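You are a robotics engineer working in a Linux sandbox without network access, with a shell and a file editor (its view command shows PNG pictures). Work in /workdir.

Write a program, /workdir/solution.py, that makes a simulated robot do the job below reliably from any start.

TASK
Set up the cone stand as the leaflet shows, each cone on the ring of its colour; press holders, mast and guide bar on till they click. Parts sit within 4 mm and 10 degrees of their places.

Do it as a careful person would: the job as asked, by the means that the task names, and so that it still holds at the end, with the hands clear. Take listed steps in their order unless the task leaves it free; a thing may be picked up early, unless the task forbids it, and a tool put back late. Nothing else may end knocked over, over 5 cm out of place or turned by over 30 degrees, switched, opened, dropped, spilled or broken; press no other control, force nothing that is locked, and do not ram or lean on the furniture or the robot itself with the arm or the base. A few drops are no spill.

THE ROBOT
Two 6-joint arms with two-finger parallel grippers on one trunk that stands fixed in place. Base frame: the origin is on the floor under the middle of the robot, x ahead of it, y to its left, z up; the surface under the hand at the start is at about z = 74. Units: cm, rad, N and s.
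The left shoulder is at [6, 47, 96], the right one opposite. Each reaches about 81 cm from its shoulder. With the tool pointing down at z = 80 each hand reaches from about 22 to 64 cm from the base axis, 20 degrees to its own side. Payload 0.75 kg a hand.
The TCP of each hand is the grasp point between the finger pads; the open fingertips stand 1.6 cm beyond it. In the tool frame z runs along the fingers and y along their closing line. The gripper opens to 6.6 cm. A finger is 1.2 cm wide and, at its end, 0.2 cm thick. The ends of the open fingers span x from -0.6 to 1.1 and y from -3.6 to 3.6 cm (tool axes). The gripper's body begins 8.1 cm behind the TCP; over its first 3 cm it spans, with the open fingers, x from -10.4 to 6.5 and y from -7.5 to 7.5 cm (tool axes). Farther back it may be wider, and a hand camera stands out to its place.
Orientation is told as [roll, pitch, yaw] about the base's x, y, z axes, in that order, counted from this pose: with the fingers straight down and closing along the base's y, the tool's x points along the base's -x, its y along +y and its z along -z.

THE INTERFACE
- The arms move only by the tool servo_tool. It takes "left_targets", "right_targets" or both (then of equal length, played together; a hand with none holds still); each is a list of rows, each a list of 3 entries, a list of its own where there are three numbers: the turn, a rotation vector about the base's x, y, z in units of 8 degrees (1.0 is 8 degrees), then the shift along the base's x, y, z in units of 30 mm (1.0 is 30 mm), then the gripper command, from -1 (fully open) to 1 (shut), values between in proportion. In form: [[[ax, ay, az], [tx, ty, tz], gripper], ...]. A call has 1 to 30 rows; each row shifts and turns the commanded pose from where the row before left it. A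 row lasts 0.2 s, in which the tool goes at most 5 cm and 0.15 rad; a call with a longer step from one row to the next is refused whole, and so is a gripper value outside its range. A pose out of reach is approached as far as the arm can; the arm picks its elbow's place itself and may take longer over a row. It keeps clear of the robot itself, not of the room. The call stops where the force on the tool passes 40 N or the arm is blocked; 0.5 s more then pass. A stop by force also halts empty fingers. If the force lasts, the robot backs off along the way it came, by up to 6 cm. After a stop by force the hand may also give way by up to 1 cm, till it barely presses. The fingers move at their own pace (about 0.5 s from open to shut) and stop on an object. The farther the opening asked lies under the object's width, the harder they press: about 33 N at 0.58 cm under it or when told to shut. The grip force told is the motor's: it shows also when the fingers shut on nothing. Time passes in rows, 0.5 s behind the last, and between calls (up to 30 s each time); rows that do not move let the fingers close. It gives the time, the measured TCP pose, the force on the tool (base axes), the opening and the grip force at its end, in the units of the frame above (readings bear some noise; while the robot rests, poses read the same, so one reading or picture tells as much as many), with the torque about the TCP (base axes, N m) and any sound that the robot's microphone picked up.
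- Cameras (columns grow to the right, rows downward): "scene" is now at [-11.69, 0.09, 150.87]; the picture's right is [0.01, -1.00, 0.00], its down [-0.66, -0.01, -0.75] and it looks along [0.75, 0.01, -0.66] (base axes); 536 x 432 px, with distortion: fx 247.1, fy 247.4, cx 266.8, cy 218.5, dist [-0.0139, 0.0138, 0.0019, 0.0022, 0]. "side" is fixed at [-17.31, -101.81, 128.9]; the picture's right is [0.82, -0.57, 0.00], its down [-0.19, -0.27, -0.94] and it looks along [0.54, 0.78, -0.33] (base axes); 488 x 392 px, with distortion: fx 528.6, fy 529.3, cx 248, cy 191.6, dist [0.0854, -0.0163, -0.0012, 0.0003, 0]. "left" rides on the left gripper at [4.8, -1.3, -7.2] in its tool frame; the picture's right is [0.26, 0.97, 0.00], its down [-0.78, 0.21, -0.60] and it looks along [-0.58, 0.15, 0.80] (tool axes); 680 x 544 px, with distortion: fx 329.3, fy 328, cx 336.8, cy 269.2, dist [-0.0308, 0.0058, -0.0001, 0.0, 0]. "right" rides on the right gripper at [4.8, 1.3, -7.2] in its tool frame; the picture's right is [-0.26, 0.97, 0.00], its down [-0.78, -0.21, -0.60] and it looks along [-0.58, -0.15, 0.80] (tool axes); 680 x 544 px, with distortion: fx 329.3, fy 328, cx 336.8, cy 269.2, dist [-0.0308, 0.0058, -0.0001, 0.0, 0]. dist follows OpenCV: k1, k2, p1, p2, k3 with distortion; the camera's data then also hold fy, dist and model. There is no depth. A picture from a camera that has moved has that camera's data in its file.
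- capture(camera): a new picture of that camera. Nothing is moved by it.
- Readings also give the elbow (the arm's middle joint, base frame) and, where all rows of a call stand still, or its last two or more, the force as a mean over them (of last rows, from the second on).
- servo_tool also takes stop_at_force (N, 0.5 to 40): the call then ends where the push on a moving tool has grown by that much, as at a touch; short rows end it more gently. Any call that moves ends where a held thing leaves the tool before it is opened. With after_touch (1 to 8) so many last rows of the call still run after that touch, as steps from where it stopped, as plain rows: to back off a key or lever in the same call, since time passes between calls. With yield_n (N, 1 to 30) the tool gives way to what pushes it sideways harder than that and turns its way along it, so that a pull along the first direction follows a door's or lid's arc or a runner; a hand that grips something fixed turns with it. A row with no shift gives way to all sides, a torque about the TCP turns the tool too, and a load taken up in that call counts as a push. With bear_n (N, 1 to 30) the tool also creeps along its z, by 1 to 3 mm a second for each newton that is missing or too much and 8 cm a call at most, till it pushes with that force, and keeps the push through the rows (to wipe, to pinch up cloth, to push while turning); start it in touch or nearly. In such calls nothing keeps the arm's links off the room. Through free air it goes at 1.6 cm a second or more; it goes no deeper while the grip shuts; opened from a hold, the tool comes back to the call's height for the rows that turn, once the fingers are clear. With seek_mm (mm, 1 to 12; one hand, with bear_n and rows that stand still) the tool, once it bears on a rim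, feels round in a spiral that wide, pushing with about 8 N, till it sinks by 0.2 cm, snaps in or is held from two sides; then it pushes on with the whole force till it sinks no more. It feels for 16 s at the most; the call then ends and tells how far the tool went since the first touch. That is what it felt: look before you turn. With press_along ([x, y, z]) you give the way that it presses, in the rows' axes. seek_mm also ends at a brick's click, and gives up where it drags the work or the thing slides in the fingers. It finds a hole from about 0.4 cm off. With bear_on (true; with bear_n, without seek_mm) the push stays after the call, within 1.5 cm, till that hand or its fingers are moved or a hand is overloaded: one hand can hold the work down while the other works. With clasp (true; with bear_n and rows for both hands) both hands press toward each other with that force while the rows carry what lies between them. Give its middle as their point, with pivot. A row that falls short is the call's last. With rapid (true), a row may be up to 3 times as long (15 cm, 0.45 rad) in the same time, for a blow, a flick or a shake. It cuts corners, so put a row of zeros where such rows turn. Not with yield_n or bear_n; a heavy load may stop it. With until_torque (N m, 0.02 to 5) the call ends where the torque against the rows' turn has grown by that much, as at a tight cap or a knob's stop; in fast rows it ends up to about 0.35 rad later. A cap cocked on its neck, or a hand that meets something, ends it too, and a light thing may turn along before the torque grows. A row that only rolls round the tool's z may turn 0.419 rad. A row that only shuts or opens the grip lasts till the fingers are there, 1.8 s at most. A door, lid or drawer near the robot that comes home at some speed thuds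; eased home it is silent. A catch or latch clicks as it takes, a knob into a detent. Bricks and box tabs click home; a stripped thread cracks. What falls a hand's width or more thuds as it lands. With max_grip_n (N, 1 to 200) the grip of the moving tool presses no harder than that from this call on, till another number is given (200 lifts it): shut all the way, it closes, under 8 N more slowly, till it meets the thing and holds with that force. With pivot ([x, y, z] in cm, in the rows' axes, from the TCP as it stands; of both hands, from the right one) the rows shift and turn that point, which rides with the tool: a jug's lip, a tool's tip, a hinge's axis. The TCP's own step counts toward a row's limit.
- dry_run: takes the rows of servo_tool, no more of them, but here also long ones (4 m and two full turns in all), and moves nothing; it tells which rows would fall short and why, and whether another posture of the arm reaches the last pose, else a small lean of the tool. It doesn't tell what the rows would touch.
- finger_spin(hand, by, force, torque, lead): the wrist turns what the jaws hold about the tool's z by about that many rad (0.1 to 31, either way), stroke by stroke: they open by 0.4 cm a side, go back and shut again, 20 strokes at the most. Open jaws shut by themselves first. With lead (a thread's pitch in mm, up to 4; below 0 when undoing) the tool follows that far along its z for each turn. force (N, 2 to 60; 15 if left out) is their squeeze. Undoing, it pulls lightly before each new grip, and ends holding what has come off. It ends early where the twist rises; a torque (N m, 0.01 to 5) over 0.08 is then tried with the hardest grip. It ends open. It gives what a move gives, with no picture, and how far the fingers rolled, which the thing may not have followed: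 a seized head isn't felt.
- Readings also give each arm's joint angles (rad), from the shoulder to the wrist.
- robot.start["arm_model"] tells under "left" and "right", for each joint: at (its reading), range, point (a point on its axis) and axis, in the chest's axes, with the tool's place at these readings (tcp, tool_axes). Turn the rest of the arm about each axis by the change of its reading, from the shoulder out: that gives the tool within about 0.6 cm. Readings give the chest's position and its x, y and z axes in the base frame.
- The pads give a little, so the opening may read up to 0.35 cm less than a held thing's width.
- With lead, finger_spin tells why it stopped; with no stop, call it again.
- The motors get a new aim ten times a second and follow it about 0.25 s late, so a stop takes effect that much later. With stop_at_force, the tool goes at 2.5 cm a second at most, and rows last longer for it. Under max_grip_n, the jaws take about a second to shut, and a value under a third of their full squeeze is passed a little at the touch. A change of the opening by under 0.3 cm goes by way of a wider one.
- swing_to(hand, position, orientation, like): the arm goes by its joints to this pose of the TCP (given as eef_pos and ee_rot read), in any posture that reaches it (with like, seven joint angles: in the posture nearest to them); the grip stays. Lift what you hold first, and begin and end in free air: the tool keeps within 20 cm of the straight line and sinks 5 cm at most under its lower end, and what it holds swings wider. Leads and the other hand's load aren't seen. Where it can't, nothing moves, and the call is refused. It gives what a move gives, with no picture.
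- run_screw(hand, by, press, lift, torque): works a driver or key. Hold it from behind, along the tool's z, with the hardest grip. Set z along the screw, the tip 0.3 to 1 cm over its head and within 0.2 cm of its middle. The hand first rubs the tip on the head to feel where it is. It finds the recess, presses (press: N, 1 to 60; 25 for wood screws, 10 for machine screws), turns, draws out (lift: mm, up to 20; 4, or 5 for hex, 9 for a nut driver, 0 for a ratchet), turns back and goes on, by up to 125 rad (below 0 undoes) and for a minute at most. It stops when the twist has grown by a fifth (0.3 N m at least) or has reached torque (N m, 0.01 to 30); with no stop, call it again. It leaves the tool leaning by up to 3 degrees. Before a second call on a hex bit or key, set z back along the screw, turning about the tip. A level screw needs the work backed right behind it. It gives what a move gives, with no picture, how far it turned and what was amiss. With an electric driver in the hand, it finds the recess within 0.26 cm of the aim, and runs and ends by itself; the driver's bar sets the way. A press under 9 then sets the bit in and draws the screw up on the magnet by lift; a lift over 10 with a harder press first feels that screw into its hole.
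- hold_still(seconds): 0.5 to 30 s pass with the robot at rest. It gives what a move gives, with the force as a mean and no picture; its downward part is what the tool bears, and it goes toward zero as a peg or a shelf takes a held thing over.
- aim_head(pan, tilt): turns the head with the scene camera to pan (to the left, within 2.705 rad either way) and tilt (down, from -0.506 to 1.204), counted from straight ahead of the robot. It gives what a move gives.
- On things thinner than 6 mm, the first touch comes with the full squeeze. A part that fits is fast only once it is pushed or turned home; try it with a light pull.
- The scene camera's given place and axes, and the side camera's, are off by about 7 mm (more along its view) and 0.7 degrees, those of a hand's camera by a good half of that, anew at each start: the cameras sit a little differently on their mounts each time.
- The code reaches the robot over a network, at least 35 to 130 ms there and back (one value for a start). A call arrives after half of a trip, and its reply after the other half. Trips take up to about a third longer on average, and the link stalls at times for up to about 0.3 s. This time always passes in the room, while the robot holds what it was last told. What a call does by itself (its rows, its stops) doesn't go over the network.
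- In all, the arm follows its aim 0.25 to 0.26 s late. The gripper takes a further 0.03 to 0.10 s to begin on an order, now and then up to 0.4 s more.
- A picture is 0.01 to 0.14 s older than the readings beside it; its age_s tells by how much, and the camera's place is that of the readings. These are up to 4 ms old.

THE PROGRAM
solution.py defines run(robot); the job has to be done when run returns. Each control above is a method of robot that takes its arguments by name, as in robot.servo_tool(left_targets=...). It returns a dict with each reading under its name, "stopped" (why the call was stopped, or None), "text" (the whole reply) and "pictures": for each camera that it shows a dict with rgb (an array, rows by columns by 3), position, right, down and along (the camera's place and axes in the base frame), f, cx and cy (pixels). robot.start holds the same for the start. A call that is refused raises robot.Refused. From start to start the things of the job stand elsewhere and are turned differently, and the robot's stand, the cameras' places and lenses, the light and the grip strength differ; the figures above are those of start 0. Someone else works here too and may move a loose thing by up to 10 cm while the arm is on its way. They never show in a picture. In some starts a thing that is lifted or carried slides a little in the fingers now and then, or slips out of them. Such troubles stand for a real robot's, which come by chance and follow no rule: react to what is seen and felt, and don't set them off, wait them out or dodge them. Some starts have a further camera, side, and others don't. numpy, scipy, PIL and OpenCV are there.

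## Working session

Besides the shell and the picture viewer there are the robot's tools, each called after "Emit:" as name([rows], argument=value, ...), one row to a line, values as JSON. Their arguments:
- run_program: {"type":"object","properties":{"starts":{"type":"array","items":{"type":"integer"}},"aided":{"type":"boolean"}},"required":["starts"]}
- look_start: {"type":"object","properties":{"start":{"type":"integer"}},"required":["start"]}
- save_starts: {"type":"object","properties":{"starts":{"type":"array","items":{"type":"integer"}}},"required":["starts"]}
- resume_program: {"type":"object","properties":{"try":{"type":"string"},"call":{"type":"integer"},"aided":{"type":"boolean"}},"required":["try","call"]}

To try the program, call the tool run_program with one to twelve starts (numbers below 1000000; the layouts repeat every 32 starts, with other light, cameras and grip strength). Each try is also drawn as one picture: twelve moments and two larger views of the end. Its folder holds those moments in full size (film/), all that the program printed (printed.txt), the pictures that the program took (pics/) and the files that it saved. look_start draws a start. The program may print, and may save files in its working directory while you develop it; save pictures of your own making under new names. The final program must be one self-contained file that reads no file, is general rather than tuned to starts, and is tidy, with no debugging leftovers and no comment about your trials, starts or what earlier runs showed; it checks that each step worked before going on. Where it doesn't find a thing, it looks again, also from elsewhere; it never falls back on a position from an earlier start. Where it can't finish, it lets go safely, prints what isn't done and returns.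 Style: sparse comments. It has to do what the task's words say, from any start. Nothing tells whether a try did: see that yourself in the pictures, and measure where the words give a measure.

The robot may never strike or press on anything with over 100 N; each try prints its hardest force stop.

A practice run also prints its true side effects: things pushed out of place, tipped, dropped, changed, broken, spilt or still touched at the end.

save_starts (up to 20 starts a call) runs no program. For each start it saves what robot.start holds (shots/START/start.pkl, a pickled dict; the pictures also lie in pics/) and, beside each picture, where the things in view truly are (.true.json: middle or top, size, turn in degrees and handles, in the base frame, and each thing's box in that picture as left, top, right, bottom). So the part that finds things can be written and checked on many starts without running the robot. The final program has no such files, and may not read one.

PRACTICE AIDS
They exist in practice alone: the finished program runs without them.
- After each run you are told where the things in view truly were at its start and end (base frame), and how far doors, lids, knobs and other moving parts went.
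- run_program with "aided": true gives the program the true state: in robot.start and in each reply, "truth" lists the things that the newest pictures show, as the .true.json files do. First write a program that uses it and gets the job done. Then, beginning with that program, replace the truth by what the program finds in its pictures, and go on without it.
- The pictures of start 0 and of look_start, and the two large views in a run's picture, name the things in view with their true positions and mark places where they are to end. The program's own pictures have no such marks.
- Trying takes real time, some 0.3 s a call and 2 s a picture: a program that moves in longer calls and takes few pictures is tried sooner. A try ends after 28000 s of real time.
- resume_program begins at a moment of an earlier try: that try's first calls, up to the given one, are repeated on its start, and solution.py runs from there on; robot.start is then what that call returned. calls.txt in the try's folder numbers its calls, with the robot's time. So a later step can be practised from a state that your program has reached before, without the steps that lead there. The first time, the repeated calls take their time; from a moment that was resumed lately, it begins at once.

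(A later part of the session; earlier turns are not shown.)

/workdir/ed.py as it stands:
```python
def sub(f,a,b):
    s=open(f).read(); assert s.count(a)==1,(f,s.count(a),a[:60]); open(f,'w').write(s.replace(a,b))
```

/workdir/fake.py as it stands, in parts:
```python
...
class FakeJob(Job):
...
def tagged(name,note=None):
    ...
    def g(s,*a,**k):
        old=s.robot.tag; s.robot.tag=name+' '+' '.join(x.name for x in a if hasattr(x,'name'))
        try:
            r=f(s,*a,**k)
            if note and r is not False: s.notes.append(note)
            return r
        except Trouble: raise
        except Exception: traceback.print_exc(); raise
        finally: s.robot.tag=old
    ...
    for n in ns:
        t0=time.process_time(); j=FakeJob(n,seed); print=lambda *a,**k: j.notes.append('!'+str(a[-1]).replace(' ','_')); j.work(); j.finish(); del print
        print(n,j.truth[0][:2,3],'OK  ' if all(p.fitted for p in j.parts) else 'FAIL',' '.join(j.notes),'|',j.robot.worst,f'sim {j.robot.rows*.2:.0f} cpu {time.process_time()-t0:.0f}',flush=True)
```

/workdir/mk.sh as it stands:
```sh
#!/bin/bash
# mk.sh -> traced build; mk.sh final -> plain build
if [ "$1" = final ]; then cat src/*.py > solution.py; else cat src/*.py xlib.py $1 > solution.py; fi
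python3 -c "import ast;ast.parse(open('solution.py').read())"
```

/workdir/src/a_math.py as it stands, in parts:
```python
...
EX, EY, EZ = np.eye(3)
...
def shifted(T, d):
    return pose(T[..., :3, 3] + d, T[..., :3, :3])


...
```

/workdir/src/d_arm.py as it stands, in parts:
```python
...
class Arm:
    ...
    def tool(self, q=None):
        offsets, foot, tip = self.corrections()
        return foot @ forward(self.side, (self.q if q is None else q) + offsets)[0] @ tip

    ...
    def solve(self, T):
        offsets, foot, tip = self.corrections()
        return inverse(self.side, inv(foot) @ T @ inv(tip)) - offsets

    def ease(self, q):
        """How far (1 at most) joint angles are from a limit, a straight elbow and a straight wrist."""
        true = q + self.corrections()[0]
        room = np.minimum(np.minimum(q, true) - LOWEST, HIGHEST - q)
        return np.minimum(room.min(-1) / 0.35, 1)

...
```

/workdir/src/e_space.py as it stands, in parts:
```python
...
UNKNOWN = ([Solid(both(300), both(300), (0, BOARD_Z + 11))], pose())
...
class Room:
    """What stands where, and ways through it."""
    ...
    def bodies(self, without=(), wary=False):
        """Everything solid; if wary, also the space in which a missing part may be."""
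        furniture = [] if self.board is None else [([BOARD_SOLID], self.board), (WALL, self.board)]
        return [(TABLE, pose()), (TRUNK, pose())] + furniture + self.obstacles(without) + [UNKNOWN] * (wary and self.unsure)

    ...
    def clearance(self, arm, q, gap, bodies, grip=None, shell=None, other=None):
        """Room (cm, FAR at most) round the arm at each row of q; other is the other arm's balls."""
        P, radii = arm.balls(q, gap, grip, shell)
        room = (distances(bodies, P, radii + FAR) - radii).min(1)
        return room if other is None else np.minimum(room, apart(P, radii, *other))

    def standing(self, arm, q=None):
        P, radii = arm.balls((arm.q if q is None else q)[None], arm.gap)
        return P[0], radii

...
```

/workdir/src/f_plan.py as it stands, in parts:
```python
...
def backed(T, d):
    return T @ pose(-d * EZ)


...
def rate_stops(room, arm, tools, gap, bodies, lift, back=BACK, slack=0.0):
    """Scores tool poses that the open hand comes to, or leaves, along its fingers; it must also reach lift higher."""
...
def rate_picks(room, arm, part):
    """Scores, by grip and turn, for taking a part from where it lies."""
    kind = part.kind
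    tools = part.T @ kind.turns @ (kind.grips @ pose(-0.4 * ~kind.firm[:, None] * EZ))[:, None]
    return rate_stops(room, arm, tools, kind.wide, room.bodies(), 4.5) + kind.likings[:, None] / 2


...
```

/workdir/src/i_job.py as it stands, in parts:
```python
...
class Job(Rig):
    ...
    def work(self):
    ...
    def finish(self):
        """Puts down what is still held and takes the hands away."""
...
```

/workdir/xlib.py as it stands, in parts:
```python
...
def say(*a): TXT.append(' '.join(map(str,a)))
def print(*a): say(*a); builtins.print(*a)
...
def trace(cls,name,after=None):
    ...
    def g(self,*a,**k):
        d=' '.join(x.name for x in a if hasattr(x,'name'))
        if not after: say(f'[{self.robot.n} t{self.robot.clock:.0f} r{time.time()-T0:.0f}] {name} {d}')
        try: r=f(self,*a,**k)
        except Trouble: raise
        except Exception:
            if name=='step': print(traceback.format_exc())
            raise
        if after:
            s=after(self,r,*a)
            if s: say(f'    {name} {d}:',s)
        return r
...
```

```bash
cd /workdir; python3 - <<'E'
from ed import sub
sub('src/f_plan.py','''    return rate_stops(room, arm, tools, kind.wide, room.bodies(), 4.5) + kind.likings[:, None] / 2
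''','''    scores = rate_stops(room, arm, tools, kind.wide, room.bodies(), 4.5)
    if scores.max() < 0.7:
        scores = rate_stops(room, arm, tools, kind.wide, room.bodies(), 4.5, slack=0.2) - 2
    return scores + kind.likings[:, None] / 2
''')
E
OMP_NUM_THREADS=1 python3 fake.py 29,8,28,15,17,26 | cut -c1-220; ./mk.sh
```

```text
Trouble: can't multiply sequence by non-int of type 'numpy.bool'
Trouble: can't multiply sequence by non-int of type 'numpy.bool'
Trouble: can't multiply sequence by non-int of type 'numpy.bool'
Trouble: can't multiply sequence by non-int of type 'numpy.bool'
Trouble: can't multiply sequence by non-int of type 'numpy.bool'
Trouble: can't multiply sequence by non-int of type 'numpy.bool'
Trouble: can't multiply sequence by non-int of type 'numpy.bool'
Trouble: can't multiply sequence by non-int of type 'numpy.bool'
29 [53.   5.5] FAIL hol:L5.4 hol:L5.6 hol:L5.5 hol:L5.8 hol:L6.5 hol:L6.6 hol:L7.0 hol:L7.2 | (9, '') sim 0 cpu 2
Trouble: can't multiply sequence by non-int of type 'numpy.bool'
Trouble: can't multiply sequence by non-int of type 'numpy.bool'
Trouble: can't multiply sequence by non-int of type 'numpy.bool'
Trouble: can't multiply sequence by non-int of type 'numpy.bool'
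Trouble: can't multiply sequence by non-int of type 'numpy.bool'
Trouble: can't multiply sequence by non-int of type 'numpy.bool'
Trouble: can't multiply sequence by non-int of type 'numpy.bool'
Trouble: can't multiply sequence by non-int of type 'numpy.bool'
8 [53.   5.5] FAIL hol:R5.4 hol:R5.6 hol:R6.1 hol:R6.3 hol:R6.8 hol:R6.7 hol:R7.1 hol:R6.5 | (9, '') sim 0 cpu 2
Trouble: can't multiply sequence by non-int of type 'numpy.bool'
Trouble: can't multiply sequence by non-int of type 'numpy.bool'
Trouble: can't multiply sequence by non-int of type 'numpy.bool'
Trouble: can't multiply sequence by non-int of type 'numpy.bool'
Trouble: can't multiply sequence by non-int of type 'numpy.bool'
Trouble: can't multiply sequence by non-int of type 'numpy.bool'
Trouble: can't multiply sequence by non-int of type 'numpy.bool'
Trouble: can't multiply sequence by non-int of type 'numpy.bool'
28 [53.  10.5] FAIL hol:R5.3 hol:R5.8 hol:R5.9 hol:R6.2 hol:R6.3 hol:R7.0 hol:R6.5 hol:R6.4 | (9, '') sim 0 cpu 2
Trouble: can't multiply sequence by non-int of type 'numpy.bool'
Trouble: can't multiply sequence by non-int of type 'numpy.bool'
Trouble: can't multiply sequence by non-int of type 'numpy.bool'
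Trouble: can't multiply sequence by non-int of type 'numpy.bool'
Trouble: can't multiply sequence by non-int of type 'numpy.bool'
Trouble: can't multiply sequence by non-int of type 'numpy.bool'
Trouble: can't multiply sequence by non-int of type 'numpy.bool'
Trouble: can't multiply sequence by non-int of type 'numpy.bool'
15 [53.   0.5] FAIL hol:L5.4 hol:L5.7 hol:L5.8 hol:L6.8 hol:L6.9 hol:L6.6 hol:L7.1 hol:L7.3 | (9, '') sim 0 cpu 2
Trouble: can't multiply sequence by non-int of type 'numpy.bool'
Trouble: can't multiply sequence by non-int of type 'numpy.bool'
Trouble: can't multiply sequence by non-int of type 'numpy.bool'
Trouble: can't multiply sequence by non-int of type 'numpy.bool'
Trouble: can't multiply sequence by non-int of type 'numpy.bool'
Trouble: can't multiply sequence by non-int of type 'numpy.bool'
Trouble: can't multiply sequence by non-int of type 'numpy.bool'
Trouble: can't multiply sequence by non-int of type 'numpy.bool'
17 [53.   0.5] FAIL hol:R5.4 hol:R5.7 hol:R6.0 hol:R6.4 hol:R6.6 hol:R6.7 hol:R6.5 hol:R6.6 | (9, '') sim 0 cpu 2
Trouble: can't multiply sequence by non-int of type 'numpy.bool'
Trouble: can't multiply sequence by non-int of type 'numpy.bool'
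Trouble: can't multiply sequence by non-int of type 'numpy.bool'
Trouble: can't multiply sequence by non-int of type 'numpy.bool'
Trouble: can't multiply sequence by non-int of type 'numpy.bool'
Trouble: can't multiply sequence by non-int of type 'numpy.bool'
Trouble: can't multiply sequence by non-int of type 'numpy.bool'
Trouble: can't multiply sequence by non-int of type 'numpy.bool'
26 [53.  -4.5] FAIL hol:L5.4 hol:L5.6 hol:L5.8 hol:L6.6 hol:L6.6 hol:L6.7 hol:L7.2 hol:L6.8 | (9, '') sim 0 cpu 2Traceback (most recent call last):
  File "/workdir/fake.py", line 72, in g
    r=f(s,*a,**k)
  File "/workdir/src/i_job.py", line 87, in take
    self.travel(arm, arm.solve(backed(planned, BACK)))
    ~~~~~~~~~~~^^^^^^^^^^^^^^^^^^^^^^^^^^^^^^^^^^^^^^^
  File "/workdir/src/h_job.py", line 128, in travel
    chain = self.room.route(arm, goal)
  File "/workdir/src/e_space.py", line 81, in route
    bodies = self.bodies([load], self.clearance(arm, ends, arm.span, [UNKNOWN], grip, shell).min() > 0)
  File "/workdir/src/e_space.py", line 60, in bodies
    return [(TABLE, pose()), (TRUNK, pose())] + furniture + self.obstacles(without) + [UNKNOWN] * (wary and self.unsure)
                                                                                      ~~~~~~~~~~^~~~~~~~~~~~~~~~~~~~~~~~
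TypeError: can't multiply sequence by non-int of type 'numpy.bool'
Traceback (most recent call last):
  File "/workdir/fake.py", line 72, in g
    r=f(s,*a,**k)
  File "/workdir/src/i_job.py", line 366, in step
    self.pick(self.current)
    ~~~~~~~~~^^^^^^^^^^^^^^
  File "/workdir/src/i_job.py", line 134, in pick
    return self.take(arm, part, grip)
           ~~~~~~~~~^^^^^^^^^^^^^^^^^
  File "/workdir/fake.py", line 72, in g
    r=f(s,*a,**k)
  File "/workdir/src/i_job.py", line 87, in take
    self.travel(arm, arm.solve(backed(planned, BACK)))
    ~~~~~~~~~~~^^^^^^^^^^^^^^^^^^^^^^^^^^^^^^^^^^^^^^^
  File "/workdir/src/h_job.py", line 128, in travel
    chain = self.room.route(arm, goal)
  File "/workdir/src/e_space.py", line 81, in route
    bodies = self.bodies([load], self.clearance(arm, ends, arm.span, [UNKNOWN], grip, shell).min() > 0)
  File "/workdir/src/e_space.py", line 60, in bodies
    return [(TABLE, pose()), (TRUNK, pose())] + furniture + self.obstacles(without) + [UNKNOWN] * (wary and self.unsure)
                                                                                      ~~~~~~~~~~^~~~~~~~~~~~~~~~~~~~~~~~
TypeError: can't multiply sequence by non-int of type 'numpy.bool'
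Traceback (most recent call last):
  File "/workdir/fake.py", line 72, in g
    r=f(s,*a,**k)
  File "/workdir/src/i_job.py", line 87, in take
    self.travel(arm, arm.solve(backed(planned, BACK)))
    ~~~~~~~~~~~^^^^^^^^^^^^^^^^^^^^^^^^^^^^^^^^^^^^^^^
  File "/workdir/src/h_job.py", line 128, in travel
    chain = self.room.route(arm, goal)
  File "/workdir/src/e_space.py", line 81, in route
    bodies = self.bodies([load], self.clearance(arm, ends, arm.span, [UNKNOWN], grip, shell).min() > 0)
  File "/workdir/src/e_space.py", line 60, in bodies
    return [(TABLE, pose()), (TRUNK, pose())] + furniture + self.obstacles(without) + [UNKNOWN] * (wary and self.unsure)
                                                                                      ~~~~~~~~~~^~~~~~~~~~~~~~~~~~~~~~~~
TypeError: can't multiply sequence by non-int of type 'numpy.bool'
Traceback (most recent call last):
  File "/workdir/fake.py", line 72, in g
    r=f(s,*a,**k)
  File "/workdir/src/i_job.py", line 366, in step
    self.pick(self.current)
    ~~~~~~~~~^^^^^^^^^^^^^^
  File "/workdir/src/i_job.py", line 134, in pick
    return self.take(arm, part, grip)
           ~~~~~~~~~^^^^^^^^^^^^^^^^^
  File "/workdir/fake.py", line 72, in g
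    r=f(s,*a,**k)
  File "/workdir/src/i_job.py", line 87, in take
    self.travel(arm, arm.solve(backed(planned, BACK)))
    ~~~~~~~~~~~^^^^^^^^^^^^^^^^^^^^^^^^^^^^^^^^^^^^^^^
  File "/workdir/src/h_job.py", line 128, in travel
    chain = self.room.route(arm, goal)
  File "/workdir/src/e_space.py", line 81, in route
    bodies = self.bodies([load], self.clearance(arm, ends, arm.span, [UNKNOWN], grip, shell).min() > 0)
  File "/workdir/src/e_space.py", line 60, in bodies
    return [(TABLE, pose()), (TRUNK, pose())] + furniture + self.obstacles(without) + [UNKNOWN] * (wary and self.unsure)
                                                                                      ~~~~~~~~~~^~~~~~~~~~~~~~~~~~~~~~~~
TypeError: can't multiply sequence by non-int of type 'numpy.bool'
Traceback (most recent call last):
  File "/workdir/fake.py", line 72, in g
    r=f(s,*a,**k)
  File "/workdir/src/i_job.py", line 87, in take
    self.travel(arm, arm.solve(backed(planned, BACK)))
    ~~~~~~~~~~~^^^^^^^^^^^^^^^^^^^^^^^^^^^^^^^^^^^^^^^
  File "/workdir/src/h_job.py", line 128, in travel
    chain = self.room.route(arm, goal)
  File "/workdir/src/e_space.py", line 81, in route
    bodies = self.bodies([load], self.clearance(arm, ends, arm.span, [UNKNOWN], grip, shell).min() > 0)
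  File "/workdir/src/e_space.py", line 60, in bodies
    return [(TABLE, pose()), (TRUNK, pose())] + furniture + self.obstacles(without) + [UNKNOWN] * (wary and self.unsure)
                                                                                      ~~~~~~~~~~^~~~~~~~~~~~~~~~~~~~~~~~
TypeError: can't multiply sequence by non-int of type 'numpy.bool'
Traceback (most recent call last):
  File "/workdir/fake.py", line 72, in g
    r=f(s,*a,**k)
  File "/workdir/src/i_job.py", line 366, in step
    self.pick(self.current)
    ~~~~~~~~~^^^^^^^^^^^^^^
  File "/workdir/src/i_job.py", line 134, in pick
    return self.take(arm, part, grip)
           ~~~~~~~~~^^^^^^^^^^^^^^^^^
  File "/workdir/fake.py", line 72, in g
    r=f(s,*a,**k)
  File "/workdir/src/i_job.py", line 87, in take
    self.travel(arm, arm.solve(backed(planned, BACK)))
    ~~~~~~~~~~~^^^^^^^^^^^^^^^^^^^^^^^^^^^^^^^^^^^^^^^
  File "/workdir/src/h_job.py", line 128, in travel
    chain = self.room.route(arm, goal)
  File "/workdir/src/e_space.py", line 81, in route
    bodies = self.bodies([load], self.clearance(arm, ends, arm.span, [UNKNOWN], grip, shell).min() > 0)
  File "/workdir/src/e_space.py", line 60, in bodies
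    return [(TABLE, pose()), (TRUNK, pose())] + furniture + self.obstacles(without) + [UNKNOWN] * (wary and self.unsure)
                                                                                      ~~~~~~~~~~^~~~~~~~~~~~~~~~~~~~~~~~
TypeError: can't multiply sequence by non-int of type 'numpy.bool'
Traceback (most recent call last):
  File "/workdir/fake.py", line 72, in g
    r=f(s,*a,**k)
  File "/workdir/src/i_job.py", line 87, in take
    self.travel(arm, arm.solve(backed(planned, BACK)))
    ~~~~~~~~~~~^^^^^^^^^^^^^^^^^^^^^^^^^^^^^^^^^^^^^^^
  File "/workdir/src/h_job.py", line 128, in travel
    chain = self.room.route(arm, goal)
  File "/workdir/src/e_space.py", line 81, in route
    bodies = self.bodies([load], self.clearance(arm, ends, arm.span, [UNKNOWN], grip, shell).min() > 0)
  File "/workdir/src/e_space.py", line 60, in bodies
    return [(TABLE, pose()), (TRUNK, pose())] + furniture + self.obstacles(without) + [UNKNOWN] * (wary and self.unsure)
                                                                                      ~~~~~~~~~~^~~~~~~~~~~~~~~~~~~~~~~~
TypeError: can't multiply sequence by non-int of type 'numpy.bool'
Traceback (most recent call last):
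  File "/workdir/fake.py", line 72, in g
    r=f(s,*a,**k)
  File "/workdir/src/i_job.py", line 366, in step
    self.pick(self.current)
    ~~~~~~~~~^^^^^^^^^^^^^^
  File "/workdir/src/i_job.py", line 134, in pick
    return self.take(arm, part, grip)
           ~~~~~~~~~^^^^^^^^^^^^^^^^^
  File "/workdir/fake.py", line 72, in g
    r=f(s,*a,**k)
  File "/workdir/src/i_job.py", line 87, in take
    self.travel(arm, arm.solve(backed(planned, BACK)))
    ~~~~~~~~~~~^^^^^^^^^^^^^^^^^^^^^^^^^^^^^^^^^^^^^^^
  File "/workdir/src/h_job.py", line 128, in travel
    chain = self.room.route(arm, goal)
  File "/workdir/src/e_space.py", line 81, in route
    bodies = self.bodies([load], self.clearance(arm, ends, arm.span, [UNKNOWN], grip, shell).min() > 0)
  File "/workdir/src/e_space.py", line 60, in bodies
    return [(TABLE, pose()), (TRUNK, pose())] + furniture + self.obstacles(without) + [UNKNOWN] * (wary and self.unsure)
                                                                                      ~~~~~~~~~~^~~~~~~~~~~~~~~~~~~~~~~~
TypeError: can't multiply sequence by non-int of type 'numpy.bool'
Traceback (most recent call last):
  File "/workdir/fake.py", line 72, in g
    r=f(s,*a,**k)
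  File "/workdir/src/i_job.py", line 87, in take
    self.travel(arm, arm.solve(backed(planned, BACK)))
    ~~~~~~~~~~~^^^^^^^^^^^^^^^^^^^^^^^^^^^^^^^^^^^^^^^
  File "/workdir/src/h_job.py", line 128, in travel
    chain = self.room.route(arm, goal)
  File "/workdir/src/e_space.py", line 81, in route
    bodies = self.bodies([load], self.clearance(arm, ends, arm.span, [UNKNOWN], grip, shell).min() > 0)
  File "/workdir/src/e_space.py", line 60, in bodies
    return [(TABLE, pose()), (TRUNK, pose())] + furniture + self.obstacles(without) + [UNKNOWN] * (wary and self.unsure)
                                                                                      ~~~~~~~~~~^~~~~~~~~~~~~~~~~~~~~~~~
TypeError: can't multiply sequence by non-int of type 'numpy.bool'
Traceback (most recent call last):
  File "/workdir/fake.py", line 72, in g
    r=f(s,*a,**k)
  File "/workdir/src/i_job.py", line 366, in step
    self.pick(self.current)
    ~~~~~~~~~^^^^^^^^^^^^^^
  File "/workdir/src/i_job.py", line 134, in pick
    return self.take(arm, part, grip)
           ~~~~~~~~~^^^^^^^^^^^^^^^^^
  File "/workdir/fake.py", line 72, in g
    r=f(s,*a,**k)
  File "/workdir/src/i_job.py", line 87, in take
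    self.travel(arm, arm.solve(backed(planned, BACK)))
    ~~~~~~~~~~~^^^^^^^^^^^^^^^^^^^^^^^^^^^^^^^^^^^^^^^
  File "/workdir/src/h_job.py", line 128, in travel
    chain = self.room.route(arm, goal)
  File "/workdir/src/e_space.py", line 81, in route
    bodies = self.bodies([load], self.clearance(arm, ends, arm.span, [UNKNOWN], grip, shell).min() > 0)
  File "/workdir/src/e_space.py", line 60, in bodies
    return [(TABLE, pose()), (TRUNK, pose())] + furniture + self.obstacles(without) + [UNKNOWN] * (wary and self.unsure)
                                                                                      ~~~~~~~~~~^~~~~~~~~~~~~~~~~~~~~~~~
TypeError: can't multiply sequence by non-int of type 'numpy.bool'
Traceback (most recent call last):
  File "/workdir/fake.py", line 72, in g
    r=f(s,*a,**k)
  File "/workdir/src/i_job.py", line 87, in take
    self.travel(arm, arm.solve(backed(planned, BACK)))
    ~~~~~~~~~~~^^^^^^^^^^^^^^^^^^^^^^^^^^^^^^^^^^^^^^^
  File "/workdir/src/h_job.py", line 128, in travel
    chain = self.room.route(arm, goal)
  File "/workdir/src/e_space.py", line 81, in route
    bodies = self.bodies([load], self.clearance(arm, ends, arm.span, [UNKNOWN], grip, shell).min() > 0)
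  File "/workdir/src/e_space.py", line 60, in bodies
    return [(TABLE, pose()), (TRUNK, pose())] + furniture + self.obstacles(without) + [UNKNOWN] * (wary and self.unsure)
                                                                                      ~~~~~~~~~~^~~~~~~~~~~~~~~~~~~~~~~~
TypeError: can't multiply sequence by non-int of type 'numpy.bool'
Traceback (most recent call last):
  File "/workdir/fake.py", line 72, in g
    r=f(s,*a,**k)
  File "/workdir/src/i_job.py", line 366, in step
    self.pick(self.current)
    ~~~~~~~~~^^^^^^^^^^^^^^
  File "/workdir/src/i_job.py", line 134, in pick
    return self.take(arm, part, grip)
           ~~~~~~~~~^^^^^^^^^^^^^^^^^
  File "/workdir/fake.py", line 72, in g
    r=f(s,*a,**k)
  File "/workdir/src/i_job.py", line 87, in take
    self.travel(arm, arm.solve(backed(planned, BACK)))
    ~~~~~~~~~~~^^^^^^^^^^^^^^^^^^^^^^^^^^^^^^^^^^^^^^^
  File "/workdir/src/h_job.py", line 128, in travel
    chain = self.room.route(arm, goal)
  File "/workdir/src/e_space.py", line 81, in route
    bodies = self.bodies([load], self.clearance(arm, ends, arm.span, [UNKNOWN], grip, shell).min() > 0)
  File "/workdir/src/e_space.py", line 60, in bodies
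    return [(TABLE, pose()), (TRUNK, pose())] + furniture + self.obstacles(without) + [UNKNOWN] * (wary and self.unsure)
                                                                                      ~~~~~~~~~~^~~~~~~~~~~~~~~~~~~~~~~~
TypeError: can't multiply sequence by non-int of type 'numpy.bool'
Traceback (most recent call last):
  File "/workdir/fake.py", line 72, in g
    r=f(s,*a,**k)
  File "/workdir/src/i_job.py", line 87, in take
    self.travel(arm, arm.solve(backed(planned, BACK)))
    ~~~~~~~~~~~^^^^^^^^^^^^^^^^^^^^^^^^^^^^^^^^^^^^^^^
  File "/workdir/src/h_job.py", line 128, in travel
    chain = self.room.route(arm, goal)
  File "/workdir/src/e_space.py", line 81, in route
    bodies = self.bodies([load], self.clearance(arm, ends, arm.span, [UNKNOWN], grip, shell).min() > 0)
  File "/workdir/src/e_space.py", line 60, in bodies
    return [(TABLE, pose()), (TRUNK, pose())] + furniture + self.obstacles(without) + [UNKNOWN] * (wary and self.unsure)
                                                                                      ~~~~~~~~~~^~~~~~~~~~~~~~~~~~~~~~~~
TypeError: can't multiply sequence by non-int of type 'numpy.bool'
Traceback (most recent call last):
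  File "/workdir/fake.py", line 72, in g
    r=f(s,*a,**k)
  File "/workdir/src/i_job.py", line 366, in step
    self.pick(self.current)
< truncated lines 236-1495 >
...)
    ~~~~~~~~~^^^^^^^^^^^^^^
  File "/workdir/src/i_job.py", line 134, in pick
    return self.take(arm, part, grip)
           ~~~~~~~~~^^^^^^^^^^^^^^^^^
  File "/workdir/fake.py", line 72, in g
    r=f(s,*a,**k)
  File "/workdir/src/i_job.py", line 87, in take
    self.travel(arm, arm.solve(backed(planned, BACK)))
    ~~~~~~~~~~~^^^^^^^^^^^^^^^^^^^^^^^^^^^^^^^^^^^^^^^
  File "/workdir/src/h_job.py", line 128, in travel
    chain = self.room.route(arm, goal)
  File "/workdir/src/e_space.py", line 81, in route
    bodies = self.bodies([load], self.clearance(arm, ends, arm.span, [UNKNOWN], grip, shell).min() > 0)
  File "/workdir/src/e_space.py", line 60, in bodies
    return [(TABLE, pose()), (TRUNK, pose())] + furniture + self.obstacles(without) + [UNKNOWN] * (wary and self.unsure)
                                                                                      ~~~~~~~~~~^~~~~~~~~~~~~~~~~~~~~~~~
TypeError: can't multiply sequence by non-int of type 'numpy.bool'
Traceback (most recent call last):
  File "/workdir/fake.py", line 72, in g
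    r=f(s,*a,**k)
  File "/workdir/src/i_job.py", line 87, in take
    self.travel(arm, arm.solve(backed(planned, BACK)))
    ~~~~~~~~~~~^^^^^^^^^^^^^^^^^^^^^^^^^^^^^^^^^^^^^^^
  File "/workdir/src/h_job.py", line 128, in travel
    chain = self.room.route(arm, goal)
  File "/workdir/src/e_space.py", line 81, in route
    bodies = self.bodies([load], self.clearance(arm, ends, arm.span, [UNKNOWN], grip, shell).min() > 0)
  File "/workdir/src/e_space.py", line 60, in bodies
    return [(TABLE, pose()), (TRUNK, pose())] + furniture + self.obstacles(without) + [UNKNOWN] * (wary and self.unsure)
                                                                                      ~~~~~~~~~~^~~~~~~~~~~~~~~~~~~~~~~~
TypeError: can't multiply sequence by non-int of type 'numpy.bool'
Traceback (most recent call last):
  File "/workdir/fake.py", line 72, in g
    r=f(s,*a,**k)
  File "/workdir/src/i_job.py", line 366, in step
    self.pick(self.current)
    ~~~~~~~~~^^^^^^^^^^^^^^
  File "/workdir/src/i_job.py", line 134, in pick
    return self.take(arm, part, grip)
           ~~~~~~~~~^^^^^^^^^^^^^^^^^
  File "/workdir/fake.py", line 72, in g
    r=f(s,*a,**k)
  File "/workdir/src/i_job.py", line 87, in take
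    self.travel(arm, arm.solve(backed(planned, BACK)))
    ~~~~~~~~~~~^^^^^^^^^^^^^^^^^^^^^^^^^^^^^^^^^^^^^^^
  File "/workdir/src/h_job.py", line 128, in travel
    chain = self.room.route(arm, goal)
  File "/workdir/src/e_space.py", line 81, in route
    bodies = self.bodies([load], self.clearance(arm, ends, arm.span, [UNKNOWN], grip, shell).min() > 0)
  File "/workdir/src/e_space.py", line 60, in bodies
    return [(TABLE, pose()), (TRUNK, pose())] + furniture + self.obstacles(without) + [UNKNOWN] * (wary and self.unsure)
                                                                                      ~~~~~~~~~~^~~~~~~~~~~~~~~~~~~~~~~~
TypeError: can't multiply sequence by non-int of type 'numpy.bool'
Traceback (most recent call last):
  File "/workdir/fake.py", line 72, in g
    r=f(s,*a,**k)
  File "/workdir/src/i_job.py", line 87, in take
    self.travel(arm, arm.solve(backed(planned, BACK)))
    ~~~~~~~~~~~^^^^^^^^^^^^^^^^^^^^^^^^^^^^^^^^^^^^^^^
  File "/workdir/src/h_job.py", line 128, in travel
    chain = self.room.route(arm, goal)
  File "/workdir/src/e_space.py", line 81, in route
    bodies = self.bodies([load], self.clearance(arm, ends, arm.span, [UNKNOWN], grip, shell).min() > 0)
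  File "/workdir/src/e_space.py", line 60, in bodies
    return [(TABLE, pose()), (TRUNK, pose())] + furniture + self.obstacles(without) + [UNKNOWN] * (wary and self.unsure)
                                                                                      ~~~~~~~~~~^~~~~~~~~~~~~~~~~~~~~~~~
TypeError: can't multiply sequence by non-int of type 'numpy.bool'
Traceback (most recent call last):
  File "/workdir/fake.py", line 72, in g
    r=f(s,*a,**k)
  File "/workdir/src/i_job.py", line 366, in step
    self.pick(self.current)
    ~~~~~~~~~^^^^^^^^^^^^^^
  File "/workdir/src/i_job.py", line 134, in pick
    return self.take(arm, part, grip)
           ~~~~~~~~~^^^^^^^^^^^^^^^^^
  File "/workdir/fake.py", line 72, in g
    r=f(s,*a,**k)
  File "/workdir/src/i_job.py", line 87, in take
    self.travel(arm, arm.solve(backed(planned, BACK)))
    ~~~~~~~~~~~^^^^^^^^^^^^^^^^^^^^^^^^^^^^^^^^^^^^^^^
  File "/workdir/src/h_job.py", line 128, in travel
    chain = self.room.route(arm, goal)
  File "/workdir/src/e_space.py", line 81, in route
    bodies = self.bodies([load], self.clearance(arm, ends, arm.span, [UNKNOWN], grip, shell).min() > 0)
  File "/workdir/src/e_space.py", line 60, in bodies
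    return [(TABLE, pose()), (TRUNK, pose())] + furniture + self.obstacles(without) + [UNKNOWN] * (wary and self.unsure)
                                                                                      ~~~~~~~~~~^~~~~~~~~~~~~~~~~~~~~~~~
TypeError: can't multiply sequence by non-int of type 'numpy.bool'
Traceback (most recent call last):
  File "/workdir/fake.py", line 72, in g
    r=f(s,*a,**k)
  File "/workdir/src/i_job.py", line 87, in take
    self.travel(arm, arm.solve(backed(planned, BACK)))
    ~~~~~~~~~~~^^^^^^^^^^^^^^^^^^^^^^^^^^^^^^^^^^^^^^^
  File "/workdir/src/h_job.py", line 128, in travel
    chain = self.room.route(arm, goal)
  File "/workdir/src/e_space.py", line 81, in route
    bodies = self.bodies([load], self.clearance(arm, ends, arm.span, [UNKNOWN], grip, shell).min() > 0)
  File "/workdir/src/e_space.py", line 60, in bodies
    return [(TABLE, pose()), (TRUNK, pose())] + furniture + self.obstacles(without) + [UNKNOWN] * (wary and self.unsure)
                                                                                      ~~~~~~~~~~^~~~~~~~~~~~~~~~~~~~~~~~
TypeError: can't multiply sequence by non-int of type 'numpy.bool'
Traceback (most recent call last):
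  File "/workdir/fake.py", line 72, in g
    r=f(s,*a,**k)
  File "/workdir/src/i_job.py", line 366, in step
    self.pick(self.current)
    ~~~~~~~~~^^^^^^^^^^^^^^
  File "/workdir/src/i_job.py", line 134, in pick
    return self.take(arm, part, grip)
           ~~~~~~~~~^^^^^^^^^^^^^^^^^
  File "/workdir/fake.py", line 72, in g
    r=f(s,*a,**k)
  File "/workdir/src/i_job.py", line 87, in take
    self.travel(arm, arm.solve(backed(planned, BACK)))
    ~~~~~~~~~~~^^^^^^^^^^^^^^^^^^^^^^^^^^^^^^^^^^^^^^^
  File "/workdir/src/h_job.py", line 128, in travel
    chain = self.room.route(arm, goal)
  File "/workdir/src/e_space.py", line 81, in route
    bodies = self.bodies([load], self.clearance(arm, ends, arm.span, [UNKNOWN], grip, shell).min() > 0)
  File "/workdir/src/e_space.py", line 60, in bodies
    return [(TABLE, pose()), (TRUNK, pose())] + furniture + self.obstacles(without) + [UNKNOWN] * (wary and self.unsure)
                                                                                      ~~~~~~~~~~^~~~~~~~~~~~~~~~~~~~~~~~
TypeError: can't multiply sequence by non-int of type 'numpy.bool'
Traceback (most recent call last):
  File "/workdir/fake.py", line 72, in g
    r=f(s,*a,**k)
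  File "/workdir/src/i_job.py", line 87, in take
    self.travel(arm, arm.solve(backed(planned, BACK)))
    ~~~~~~~~~~~^^^^^^^^^^^^^^^^^^^^^^^^^^^^^^^^^^^^^^^
  File "/workdir/src/h_job.py", line 128, in travel
    chain = self.room.route(arm, goal)
  File "/workdir/src/e_space.py", line 81, in route
    bodies = self.bodies([load], self.clearance(arm, ends, arm.span, [UNKNOWN], grip, shell).min() > 0)
  File "/workdir/src/e_space.py", line 60, in bodies
    return [(TABLE, pose()), (TRUNK, pose())] + furniture + self.obstacles(without) + [UNKNOWN] * (wary and self.unsure)
                                                                                      ~~~~~~~~~~^~~~~~~~~~~~~~~~~~~~~~~~
TypeError: can't multiply sequence by non-int of type 'numpy.bool'
Traceback (most recent call last):
  File "/workdir/fake.py", line 72, in g
    r=f(s,*a,**k)
  File "/workdir/src/i_job.py", line 366, in step
    self.pick(self.current)
    ~~~~~~~~~^^^^^^^^^^^^^^
  File "/workdir/src/i_job.py", line 134, in pick
    return self.take(arm, part, grip)
           ~~~~~~~~~^^^^^^^^^^^^^^^^^
  File "/workdir/fake.py", line 72, in g
    r=f(s,*a,**k)
  File "/workdir/src/i_job.py", line 87, in take
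    self.travel(arm, arm.solve(backed(planned, BACK)))
    ~~~~~~~~~~~^^^^^^^^^^^^^^^^^^^^^^^^^^^^^^^^^^^^^^^
  File "/workdir/src/h_job.py", line 128, in travel
    chain = self.room.route(arm, goal)
  File "/workdir/src/e_space.py", line 81, in route
    bodies = self.bodies([load], self.clearance(arm, ends, arm.span, [UNKNOWN], grip, shell).min() > 0)
  File "/workdir/src/e_space.py", line 60, in bodies
    return [(TABLE, pose()), (TRUNK, pose())] + furniture + self.obstacles(without) + [UNKNOWN] * (wary and self.unsure)
                                                                                      ~~~~~~~~~~^~~~~~~~~~~~~~~~~~~~~~~~
TypeError: can't multiply sequence by non-int of type 'numpy.bool'
Traceback (most recent call last):
  File "/workdir/fake.py", line 72, in g
    r=f(s,*a,**k)
  File "/workdir/src/i_job.py", line 87, in take
    self.travel(arm, arm.solve(backed(planned, BACK)))
    ~~~~~~~~~~~^^^^^^^^^^^^^^^^^^^^^^^^^^^^^^^^^^^^^^^
  File "/workdir/src/h_job.py", line 128, in travel
    chain = self.room.route(arm, goal)
  File "/workdir/src/e_space.py", line 81, in route
    bodies = self.bodies([load], self.clearance(arm, ends, arm.span, [UNKNOWN], grip, shell).min() > 0)
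  File "/workdir/src/e_space.py", line 60, in bodies
    return [(TABLE, pose()), (TRUNK, pose())] + furniture + self.obstacles(without) + [UNKNOWN] * (wary and self.unsure)
                                                                                      ~~~~~~~~~~^~~~~~~~~~~~~~~~~~~~~~~~
TypeError: can't multiply sequence by non-int of type 'numpy.bool'
Traceback (most recent call last):
  File "/workdir/fake.py", line 72, in g
    r=f(s,*a,**k)
  File "/workdir/src/i_job.py", line 366, in step
    self.pick(self.current)
    ~~~~~~~~~^^^^^^^^^^^^^^
  File "/workdir/src/i_job.py", line 134, in pick
    return self.take(arm, part, grip)
           ~~~~~~~~~^^^^^^^^^^^^^^^^^
  File "/workdir/fake.py", line 72, in g
    r=f(s,*a,**k)
  File "/workdir/src/i_job.py", line 87, in take
    self.travel(arm, arm.solve(backed(planned, BACK)))
    ~~~~~~~~~~~^^^^^^^^^^^^^^^^^^^^^^^^^^^^^^^^^^^^^^^
  File "/workdir/src/h_job.py", line 128, in travel
    chain = self.room.route(arm, goal)
  File "/workdir/src/e_space.py", line 81, in route
    bodies = self.bodies([load], self.clearance(arm, ends, arm.span, [UNKNOWN], grip, shell).min() > 0)
  File "/workdir/src/e_space.py", line 60, in bodies
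    return [(TABLE, pose()), (TRUNK, pose())] + furniture + self.obstacles(without) + [UNKNOWN] * (wary and self.unsure)
                                                                                      ~~~~~~~~~~^~~~~~~~~~~~~~~~~~~~~~~~
TypeError: can't multiply sequence by non-int of type 'numpy.bool'
Traceback (most recent call last):
  File "/workdir/fake.py", line 72, in g
    r=f(s,*a,**k)
  File "/workdir/src/i_job.py", line 87, in take
    self.travel(arm, arm.solve(backed(planned, BACK)))
    ~~~~~~~~~~~^^^^^^^^^^^^^^^^^^^^^^^^^^^^^^^^^^^^^^^
  File "/workdir/src/h_job.py", line 128, in travel
    chain = self.room.route(arm, goal)
  File "/workdir/src/e_space.py", line 81, in route
    bodies = self.bodies([load], self.clearance(arm, ends, arm.span, [UNKNOWN], grip, shell).min() > 0)
  File "/workdir/src/e_space.py", line 60, in bodies
    return [(TABLE, pose()), (TRUNK, pose())] + furniture + self.obstacles(without) + [UNKNOWN] * (wary and self.unsure)
                                                                                      ~~~~~~~~~~^~~~~~~~~~~~~~~~~~~~~~~~
TypeError: can't multiply sequence by non-int of type 'numpy.bool'
Traceback (most recent call last):
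  File "/workdir/fake.py", line 72, in g
    r=f(s,*a,**k)
  File "/workdir/src/i_job.py", line 366, in step
    self.pick(self.current)
    ~~~~~~~~~^^^^^^^^^^^^^^
  File "/workdir/src/i_job.py", line 134, in pick
    return self.take(arm, part, grip)
           ~~~~~~~~~^^^^^^^^^^^^^^^^^
  File "/workdir/fake.py", line 72, in g
    r=f(s,*a,**k)
  File "/workdir/src/i_job.py", line 87, in take
    self.travel(arm, arm.solve(backed(planned, BACK)))
    ~~~~~~~~~~~^^^^^^^^^^^^^^^^^^^^^^^^^^^^^^^^^^^^^^^
  File "/workdir/src/h_job.py", line 128, in travel
    chain = self.room.route(arm, goal)
  File "/workdir/src/e_space.py", line 81, in route
    bodies = self.bodies([load], self.clearance(arm, ends, arm.span, [UNKNOWN], grip, shell).min() > 0)
  File "/workdir/src/e_space.py", line 60, in bodies
    return [(TABLE, pose()), (TRUNK, pose())] + furniture + self.obstacles(without) + [UNKNOWN] * (wary and self.unsure)
                                                                                      ~~~~~~~~~~^~~~~~~~~~~~~~~~~~~~~~~~
TypeError: can't multiply sequence by non-int of type 'numpy.bool'
```

Emit:
run_program(starts=[0], aided=true)

```text
start 0: the program ran to its end; ended at 78 s after 28 calls; force stops 0; side effects: none; picture: runs/016_start0/film.png
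truly, at the start (base frame, cm): overlock cone middle [43.2, -35.3, 79.3], turned 91.0 degrees; overlock cone middle [52.7, 30.9, 80.6], turned -54.0 degrees; overlock cone middle [54.6, -34.8, 79.3], turned 179.0 degrees; overlock cone middle [40.7, 39.7, 76.3], turned -165.0 degrees; cone holder middle [64.0, 32.7, 77.0], turned -106.0 degrees; cone holder middle [41.8, 21.5, 77.4], turned 23.0 degrees; cone holder middle [42.5, -24.0, 77.4], turned -57.0 degrees; cone holder middle [65.0, -27.4, 77.4], turned -111.0 degrees; stand mast middle [47.5, 0.6, 76.6], turned -116.0 degrees; guide bar middle [41.7, 0.5, 76.3], turned -90.0 degrees; cone stand board middle [52.5, 0.5, 75.3], turned -90.0 degrees; stand base middle [58.0, 0.5, 78.3], turned -90.0 degrees
truly, at the end (base frame, cm): overlock cone middle [43.2, -35.3, 79.3], turned 91.0 degrees; overlock cone middle [52.7, 30.9, 80.6], turned -54.0 degrees; overlock cone middle [54.6, -34.8, 79.3], turned 179.0 degrees; overlock cone middle [40.7, 39.7, 76.3], turned -165.0 degrees; cone holder middle [64.0, 32.7, 77.0], turned -106.0 degrees; cone holder middle [41.8, 21.5, 77.4], turned 23.0 degrees; cone holder middle [42.5, -24.0, 77.4], turned -57.0 degrees; cone holder middle [65.0, -27.4, 77.4], turned -111.0 degrees; stand mast middle [47.5, 0.6, 76.6], turned -116.0 degrees; guide bar middle [41.7, 0.5, 76.3], turned -90.0 degrees

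  File "solution.py", line 1984, in step
    self.pick(self.current)
    ~~~~~~~~~^^^^^^^^^^^^^^
  File "solution.py", line 1752, in pick
    return self.take(arm, part, grip)
           ~~~~~~~~~^^^^^^^^^^^^^^^^^
  File "solution.py", line 2097, in g
    try: r=f(self,*a,**k)
           ~^^^^^^^^^^^^^
  File "solution.py", line 1705, in take
    self.travel(arm, arm.solve(backed(planned, BACK)))
    ~~~~~~~~~~~^^^^^^^^^^^^^^^^^^^^^^^^^^^^^^^^^^^^^^^
  File "solution.py", line 1482, in travel
    chain = self.room.route(arm, goal)
  File "solution.py", line 988, in route
    bodies = self.bodies([load], self.clearance(arm, ends, arm.span, [UNKNOWN], grip, shell).min() > 0)
  File "solution.py", line 967, in bodies
    return [(TABLE, pose()), (TRUNK, pose())] + furniture + self.obstacles(without) + [UNKNOWN] * (wary and self.unsure)
                                                                                      ~~~~~~~~~~^~~~~~~~~~~~~~~~~~~~~~~~
TypeError: can't multiply sequence by non-int of type 'numpy.bool'

Trouble: can't multiply sequence by non-int of type 'numpy.bool'
Traceback (most recent call last):
  File "solution.py", line 2097, in g
    try: r=f(self,*a,**k)
           ~^^^^^^^^^^^^^
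  File "solution.py", line 1984, in step
    self.pick(self.current)
    ~~~~~~~~~^^^^^^^^^^^^^^
  File "solution.py", line 1752, in pick
    return self.take(arm, part, grip)
           ~~~~~~~~~^^^^^^^^^^^^^^^^^
  File "solution.py", line 2097, in g
    try: r=f(self,*a,**k)
           ~^^^^^^^^^^^^^
  File "solution.py", line 1705, in take
    self.travel(arm, arm.solve(backed(planned, BACK)))
    ~~~~~~~~~~~^^^^^^^^^^^^^^^^^^^^^^^^^^^^^^^^^^^^^^^
  File "solution.py", line 1482, in travel
    chain = self.room.route(arm, goal)
  File "solution.py", line 988, in route
    bodies = self.bodies([load], self.clearance(arm, ends, arm.span, [UNKNOWN], grip, shell).min() > 0)
  File "solution.py", line 967, in bodies
    return [(TABLE, pose()), (TRUNK, pose())] + furniture + self.obstacles(without) + [UNKNOWN] * (wary and self.unsure)
                                                                                      ~~~~~~~~~~^~~~~~~~~~~~~~~~~~~~~~~~
TypeError: can't multiply sequence by non-int of type 'numpy.bool'

Trouble: can't multiply sequence by non-int of type 'numpy.bool'
Not fitted: a holder, a holder, a holder, a holder, the yellow cone, the green cone, the red cone, the blue cone, the mast, the guide bar
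sim 78 real 81 cpu 13 looks 11 fmax 7
```

```bash
cd /workdir; python3 - <<'E'
from ed import sub
sub('src/e_space.py',"[UNKNOWN] * (wary and self.unsure)","[UNKNOWN] * bool(wary and self.unsure)")
sub('fake.py',"except Exception: traceback.print_exc(); raise","except Exception: traceback.print_exc(limit=-3); sys.exit(1)")
sub('fake.py',"print=lambda *a,**k: j.notes","import dev; dev.print=lambda *a,**k: j.notes")
sub('fake.py',"; del print\n","\n")
sub('xlib.py',"if name=='step': print(traceback.format_exc())","if name=='step': say(traceback.format_exc(limit=-3))")
E
OMP_NUM_THREADS=1 python3 fake.py 29,8,28,15,17,26 2>&1 | cut -c1-220 | tail -12; ./mk.sh
```

```text
29 [53.   5.5] OK   hol:L5.4 hol:R5.4 hol:L5.4 hol:R5.2 blu:L5.2 red:R5.0 gre:L2.2 HAND yel:R-0.6 HAND mas:R4.0 gui:L1.5 HAND | (-0.09, 'take right the yellow cone') sim 522 cpu 9
8 [53.   5.5] OK   hol:R5.4 hol:L5.4 hol:L5.4 hol:R5.2 blu:L5.2 gre:L5.4 red:R5.2 yel:R-0.5 HAND mas:R4.0 gui:L3.7 | (0.04, 'take right the yellow cone') sim 452 cpu 9
28 [53.  10.5] OK   hol:R5.3 hol:L5.4 hol:L5.3 hol:L5.4 red:R5.3 gre:L5.3 blu:L5.2 yel:R0.4 HAND mas:L3.4 gui:L-9.4 DOWN gui:L3.9 | (-0.07, 'take left the guide bar') sim 453 cpu 9
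15 [53.   0.5] OK   hol:L5.4 hol:R5.4 hol:L5.4 hol:R5.3 blu:L4.9 gre:L5.4 red:R5.3 !no_free_way_for_the_right_arm !no_free_way_for_the_right_arm yel:L4.9 mas:R4.5 gui:R-9.7 DOWN gui:R2.9 | (-0.21, 'take right the guide b
17 [53.   0.5] OK   hol:R5.4 hol:R5.4 hol:L5.4 hol:L5.4 blu:L4.9 yel:R4.7 gre:L5.3 red:R5.3 mas:R4.5 gui:L-9.0 DOWN gui:L3.1 !no_free_way_for_the_left_arm !no_free_way_for_the_left_arm !no_free_way_for_the_left_arm | (0.
26 [53.  -4.5] OK   hol:L5.4 hol:R5.4 hol:L5.2 hol:R5.3 yel:R5.1 red:R5.3 gre:L5.3 blu:L3.1 HAND mas:R4.6 gui:R0.3 | (-0.21, 'take right the guide bar') sim 425 cpu 7
```

```bash
cd /workdir; cat > t24.py <<'E'
from fake import *
_r=Room.route
def route(s,arm,goal,margin=2.):
    c=_r(s,arm,goal,margin)
    if c is None:
        T=arm.tool(); f=lambda T,g:s.clearance(arm,arm.solve(T)[None],g,s.bodies([arm.load]),other=s.standing(arm.other))[0].round(2)
        sys.stderr.write(f'{arm.name} q {np.degrees(arm.q)} ease {arm.ease(arm.q):.2f} tool {T[:3,3]} z {T[:3,2]} gap {arm.gap:.1f} span {arm.span} clear {f(T,arm.gap)} {f(T,arm.span)} back {[float(f(backed(T,d),arm.span)) for d in (2,4,8)]} up {[float(f(shifted(T,d*EZ),arm.span)) for d in (2,4,8)]} easeback {[round(float(arm.ease(arm.solve(backed(T,d)))),2) for d in (2,4,8)]}\n')
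    return c
Room.route=route
for n in (15,17):
    j=FakeJob(n,0); import dev; dev.print=lambda *a:0; j.work(); j.finish()
E
OMP_NUM_THREADS=1 python3 t24.py 2>&1 | tail -6 | cut -c1-330
```

```text
right q [ 29.12  36.05  79.34 -24.32  90.55 139.56] ease 1.00 tool [ 46.34 -33.94  87.54] z [-0.15 -0.55 -0.82] gap 4.3 span 4.3 clear 3.0 3.0 back [3.0, 3.0, 3.0] up [3.0, 3.0, 3.0] easeback [1.0, 1.0, 0.72]
right q [ 29.12  36.05  79.34 -24.32  90.55 139.56] ease 1.00 tool [ 46.34 -33.94  87.54] z [-0.15 -0.55 -0.82] gap 4.3 span 4.3 clear 3.0 3.0 back [3.0, 3.0, 3.0] up [3.0, 3.0, 3.0] easeback [1.0, 1.0, 0.72]
left q [  46.42   24.18  129.13 -102.99   37.92  -34.84] ease 1.00 tool [42.72 25.74 81.28] z [ 0.76  0.07 -0.64] gap 1.2 span 1.2 clear 3.0 3.0 back [3.0, 3.0, 2.38] up [3.0, 3.0, 3.0] easeback [1.0, 1.0, 1.0]
left q [  46.42   24.18  129.13 -102.99   37.92  -34.84] ease 1.00 tool [42.72 25.74 81.28] z [ 0.76  0.07 -0.64] gap 1.2 span 1.2 clear 3.0 3.0 back [3.0, 3.0, 2.38] up [3.0, 3.0, 3.0] easeback [1.0, 1.0, 1.0]
left q [  46.42   24.18  129.13 -102.99   37.92  -34.84] ease 1.00 tool [42.72 25.74 81.28] z [ 0.76  0.07 -0.64] gap 1.2 span 1.2 clear 3.0 3.0 back [3.0, 3.0, 2.38] up [3.0, 3.0, 3.0] easeback [1.0, 1.0, 1.0]
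```

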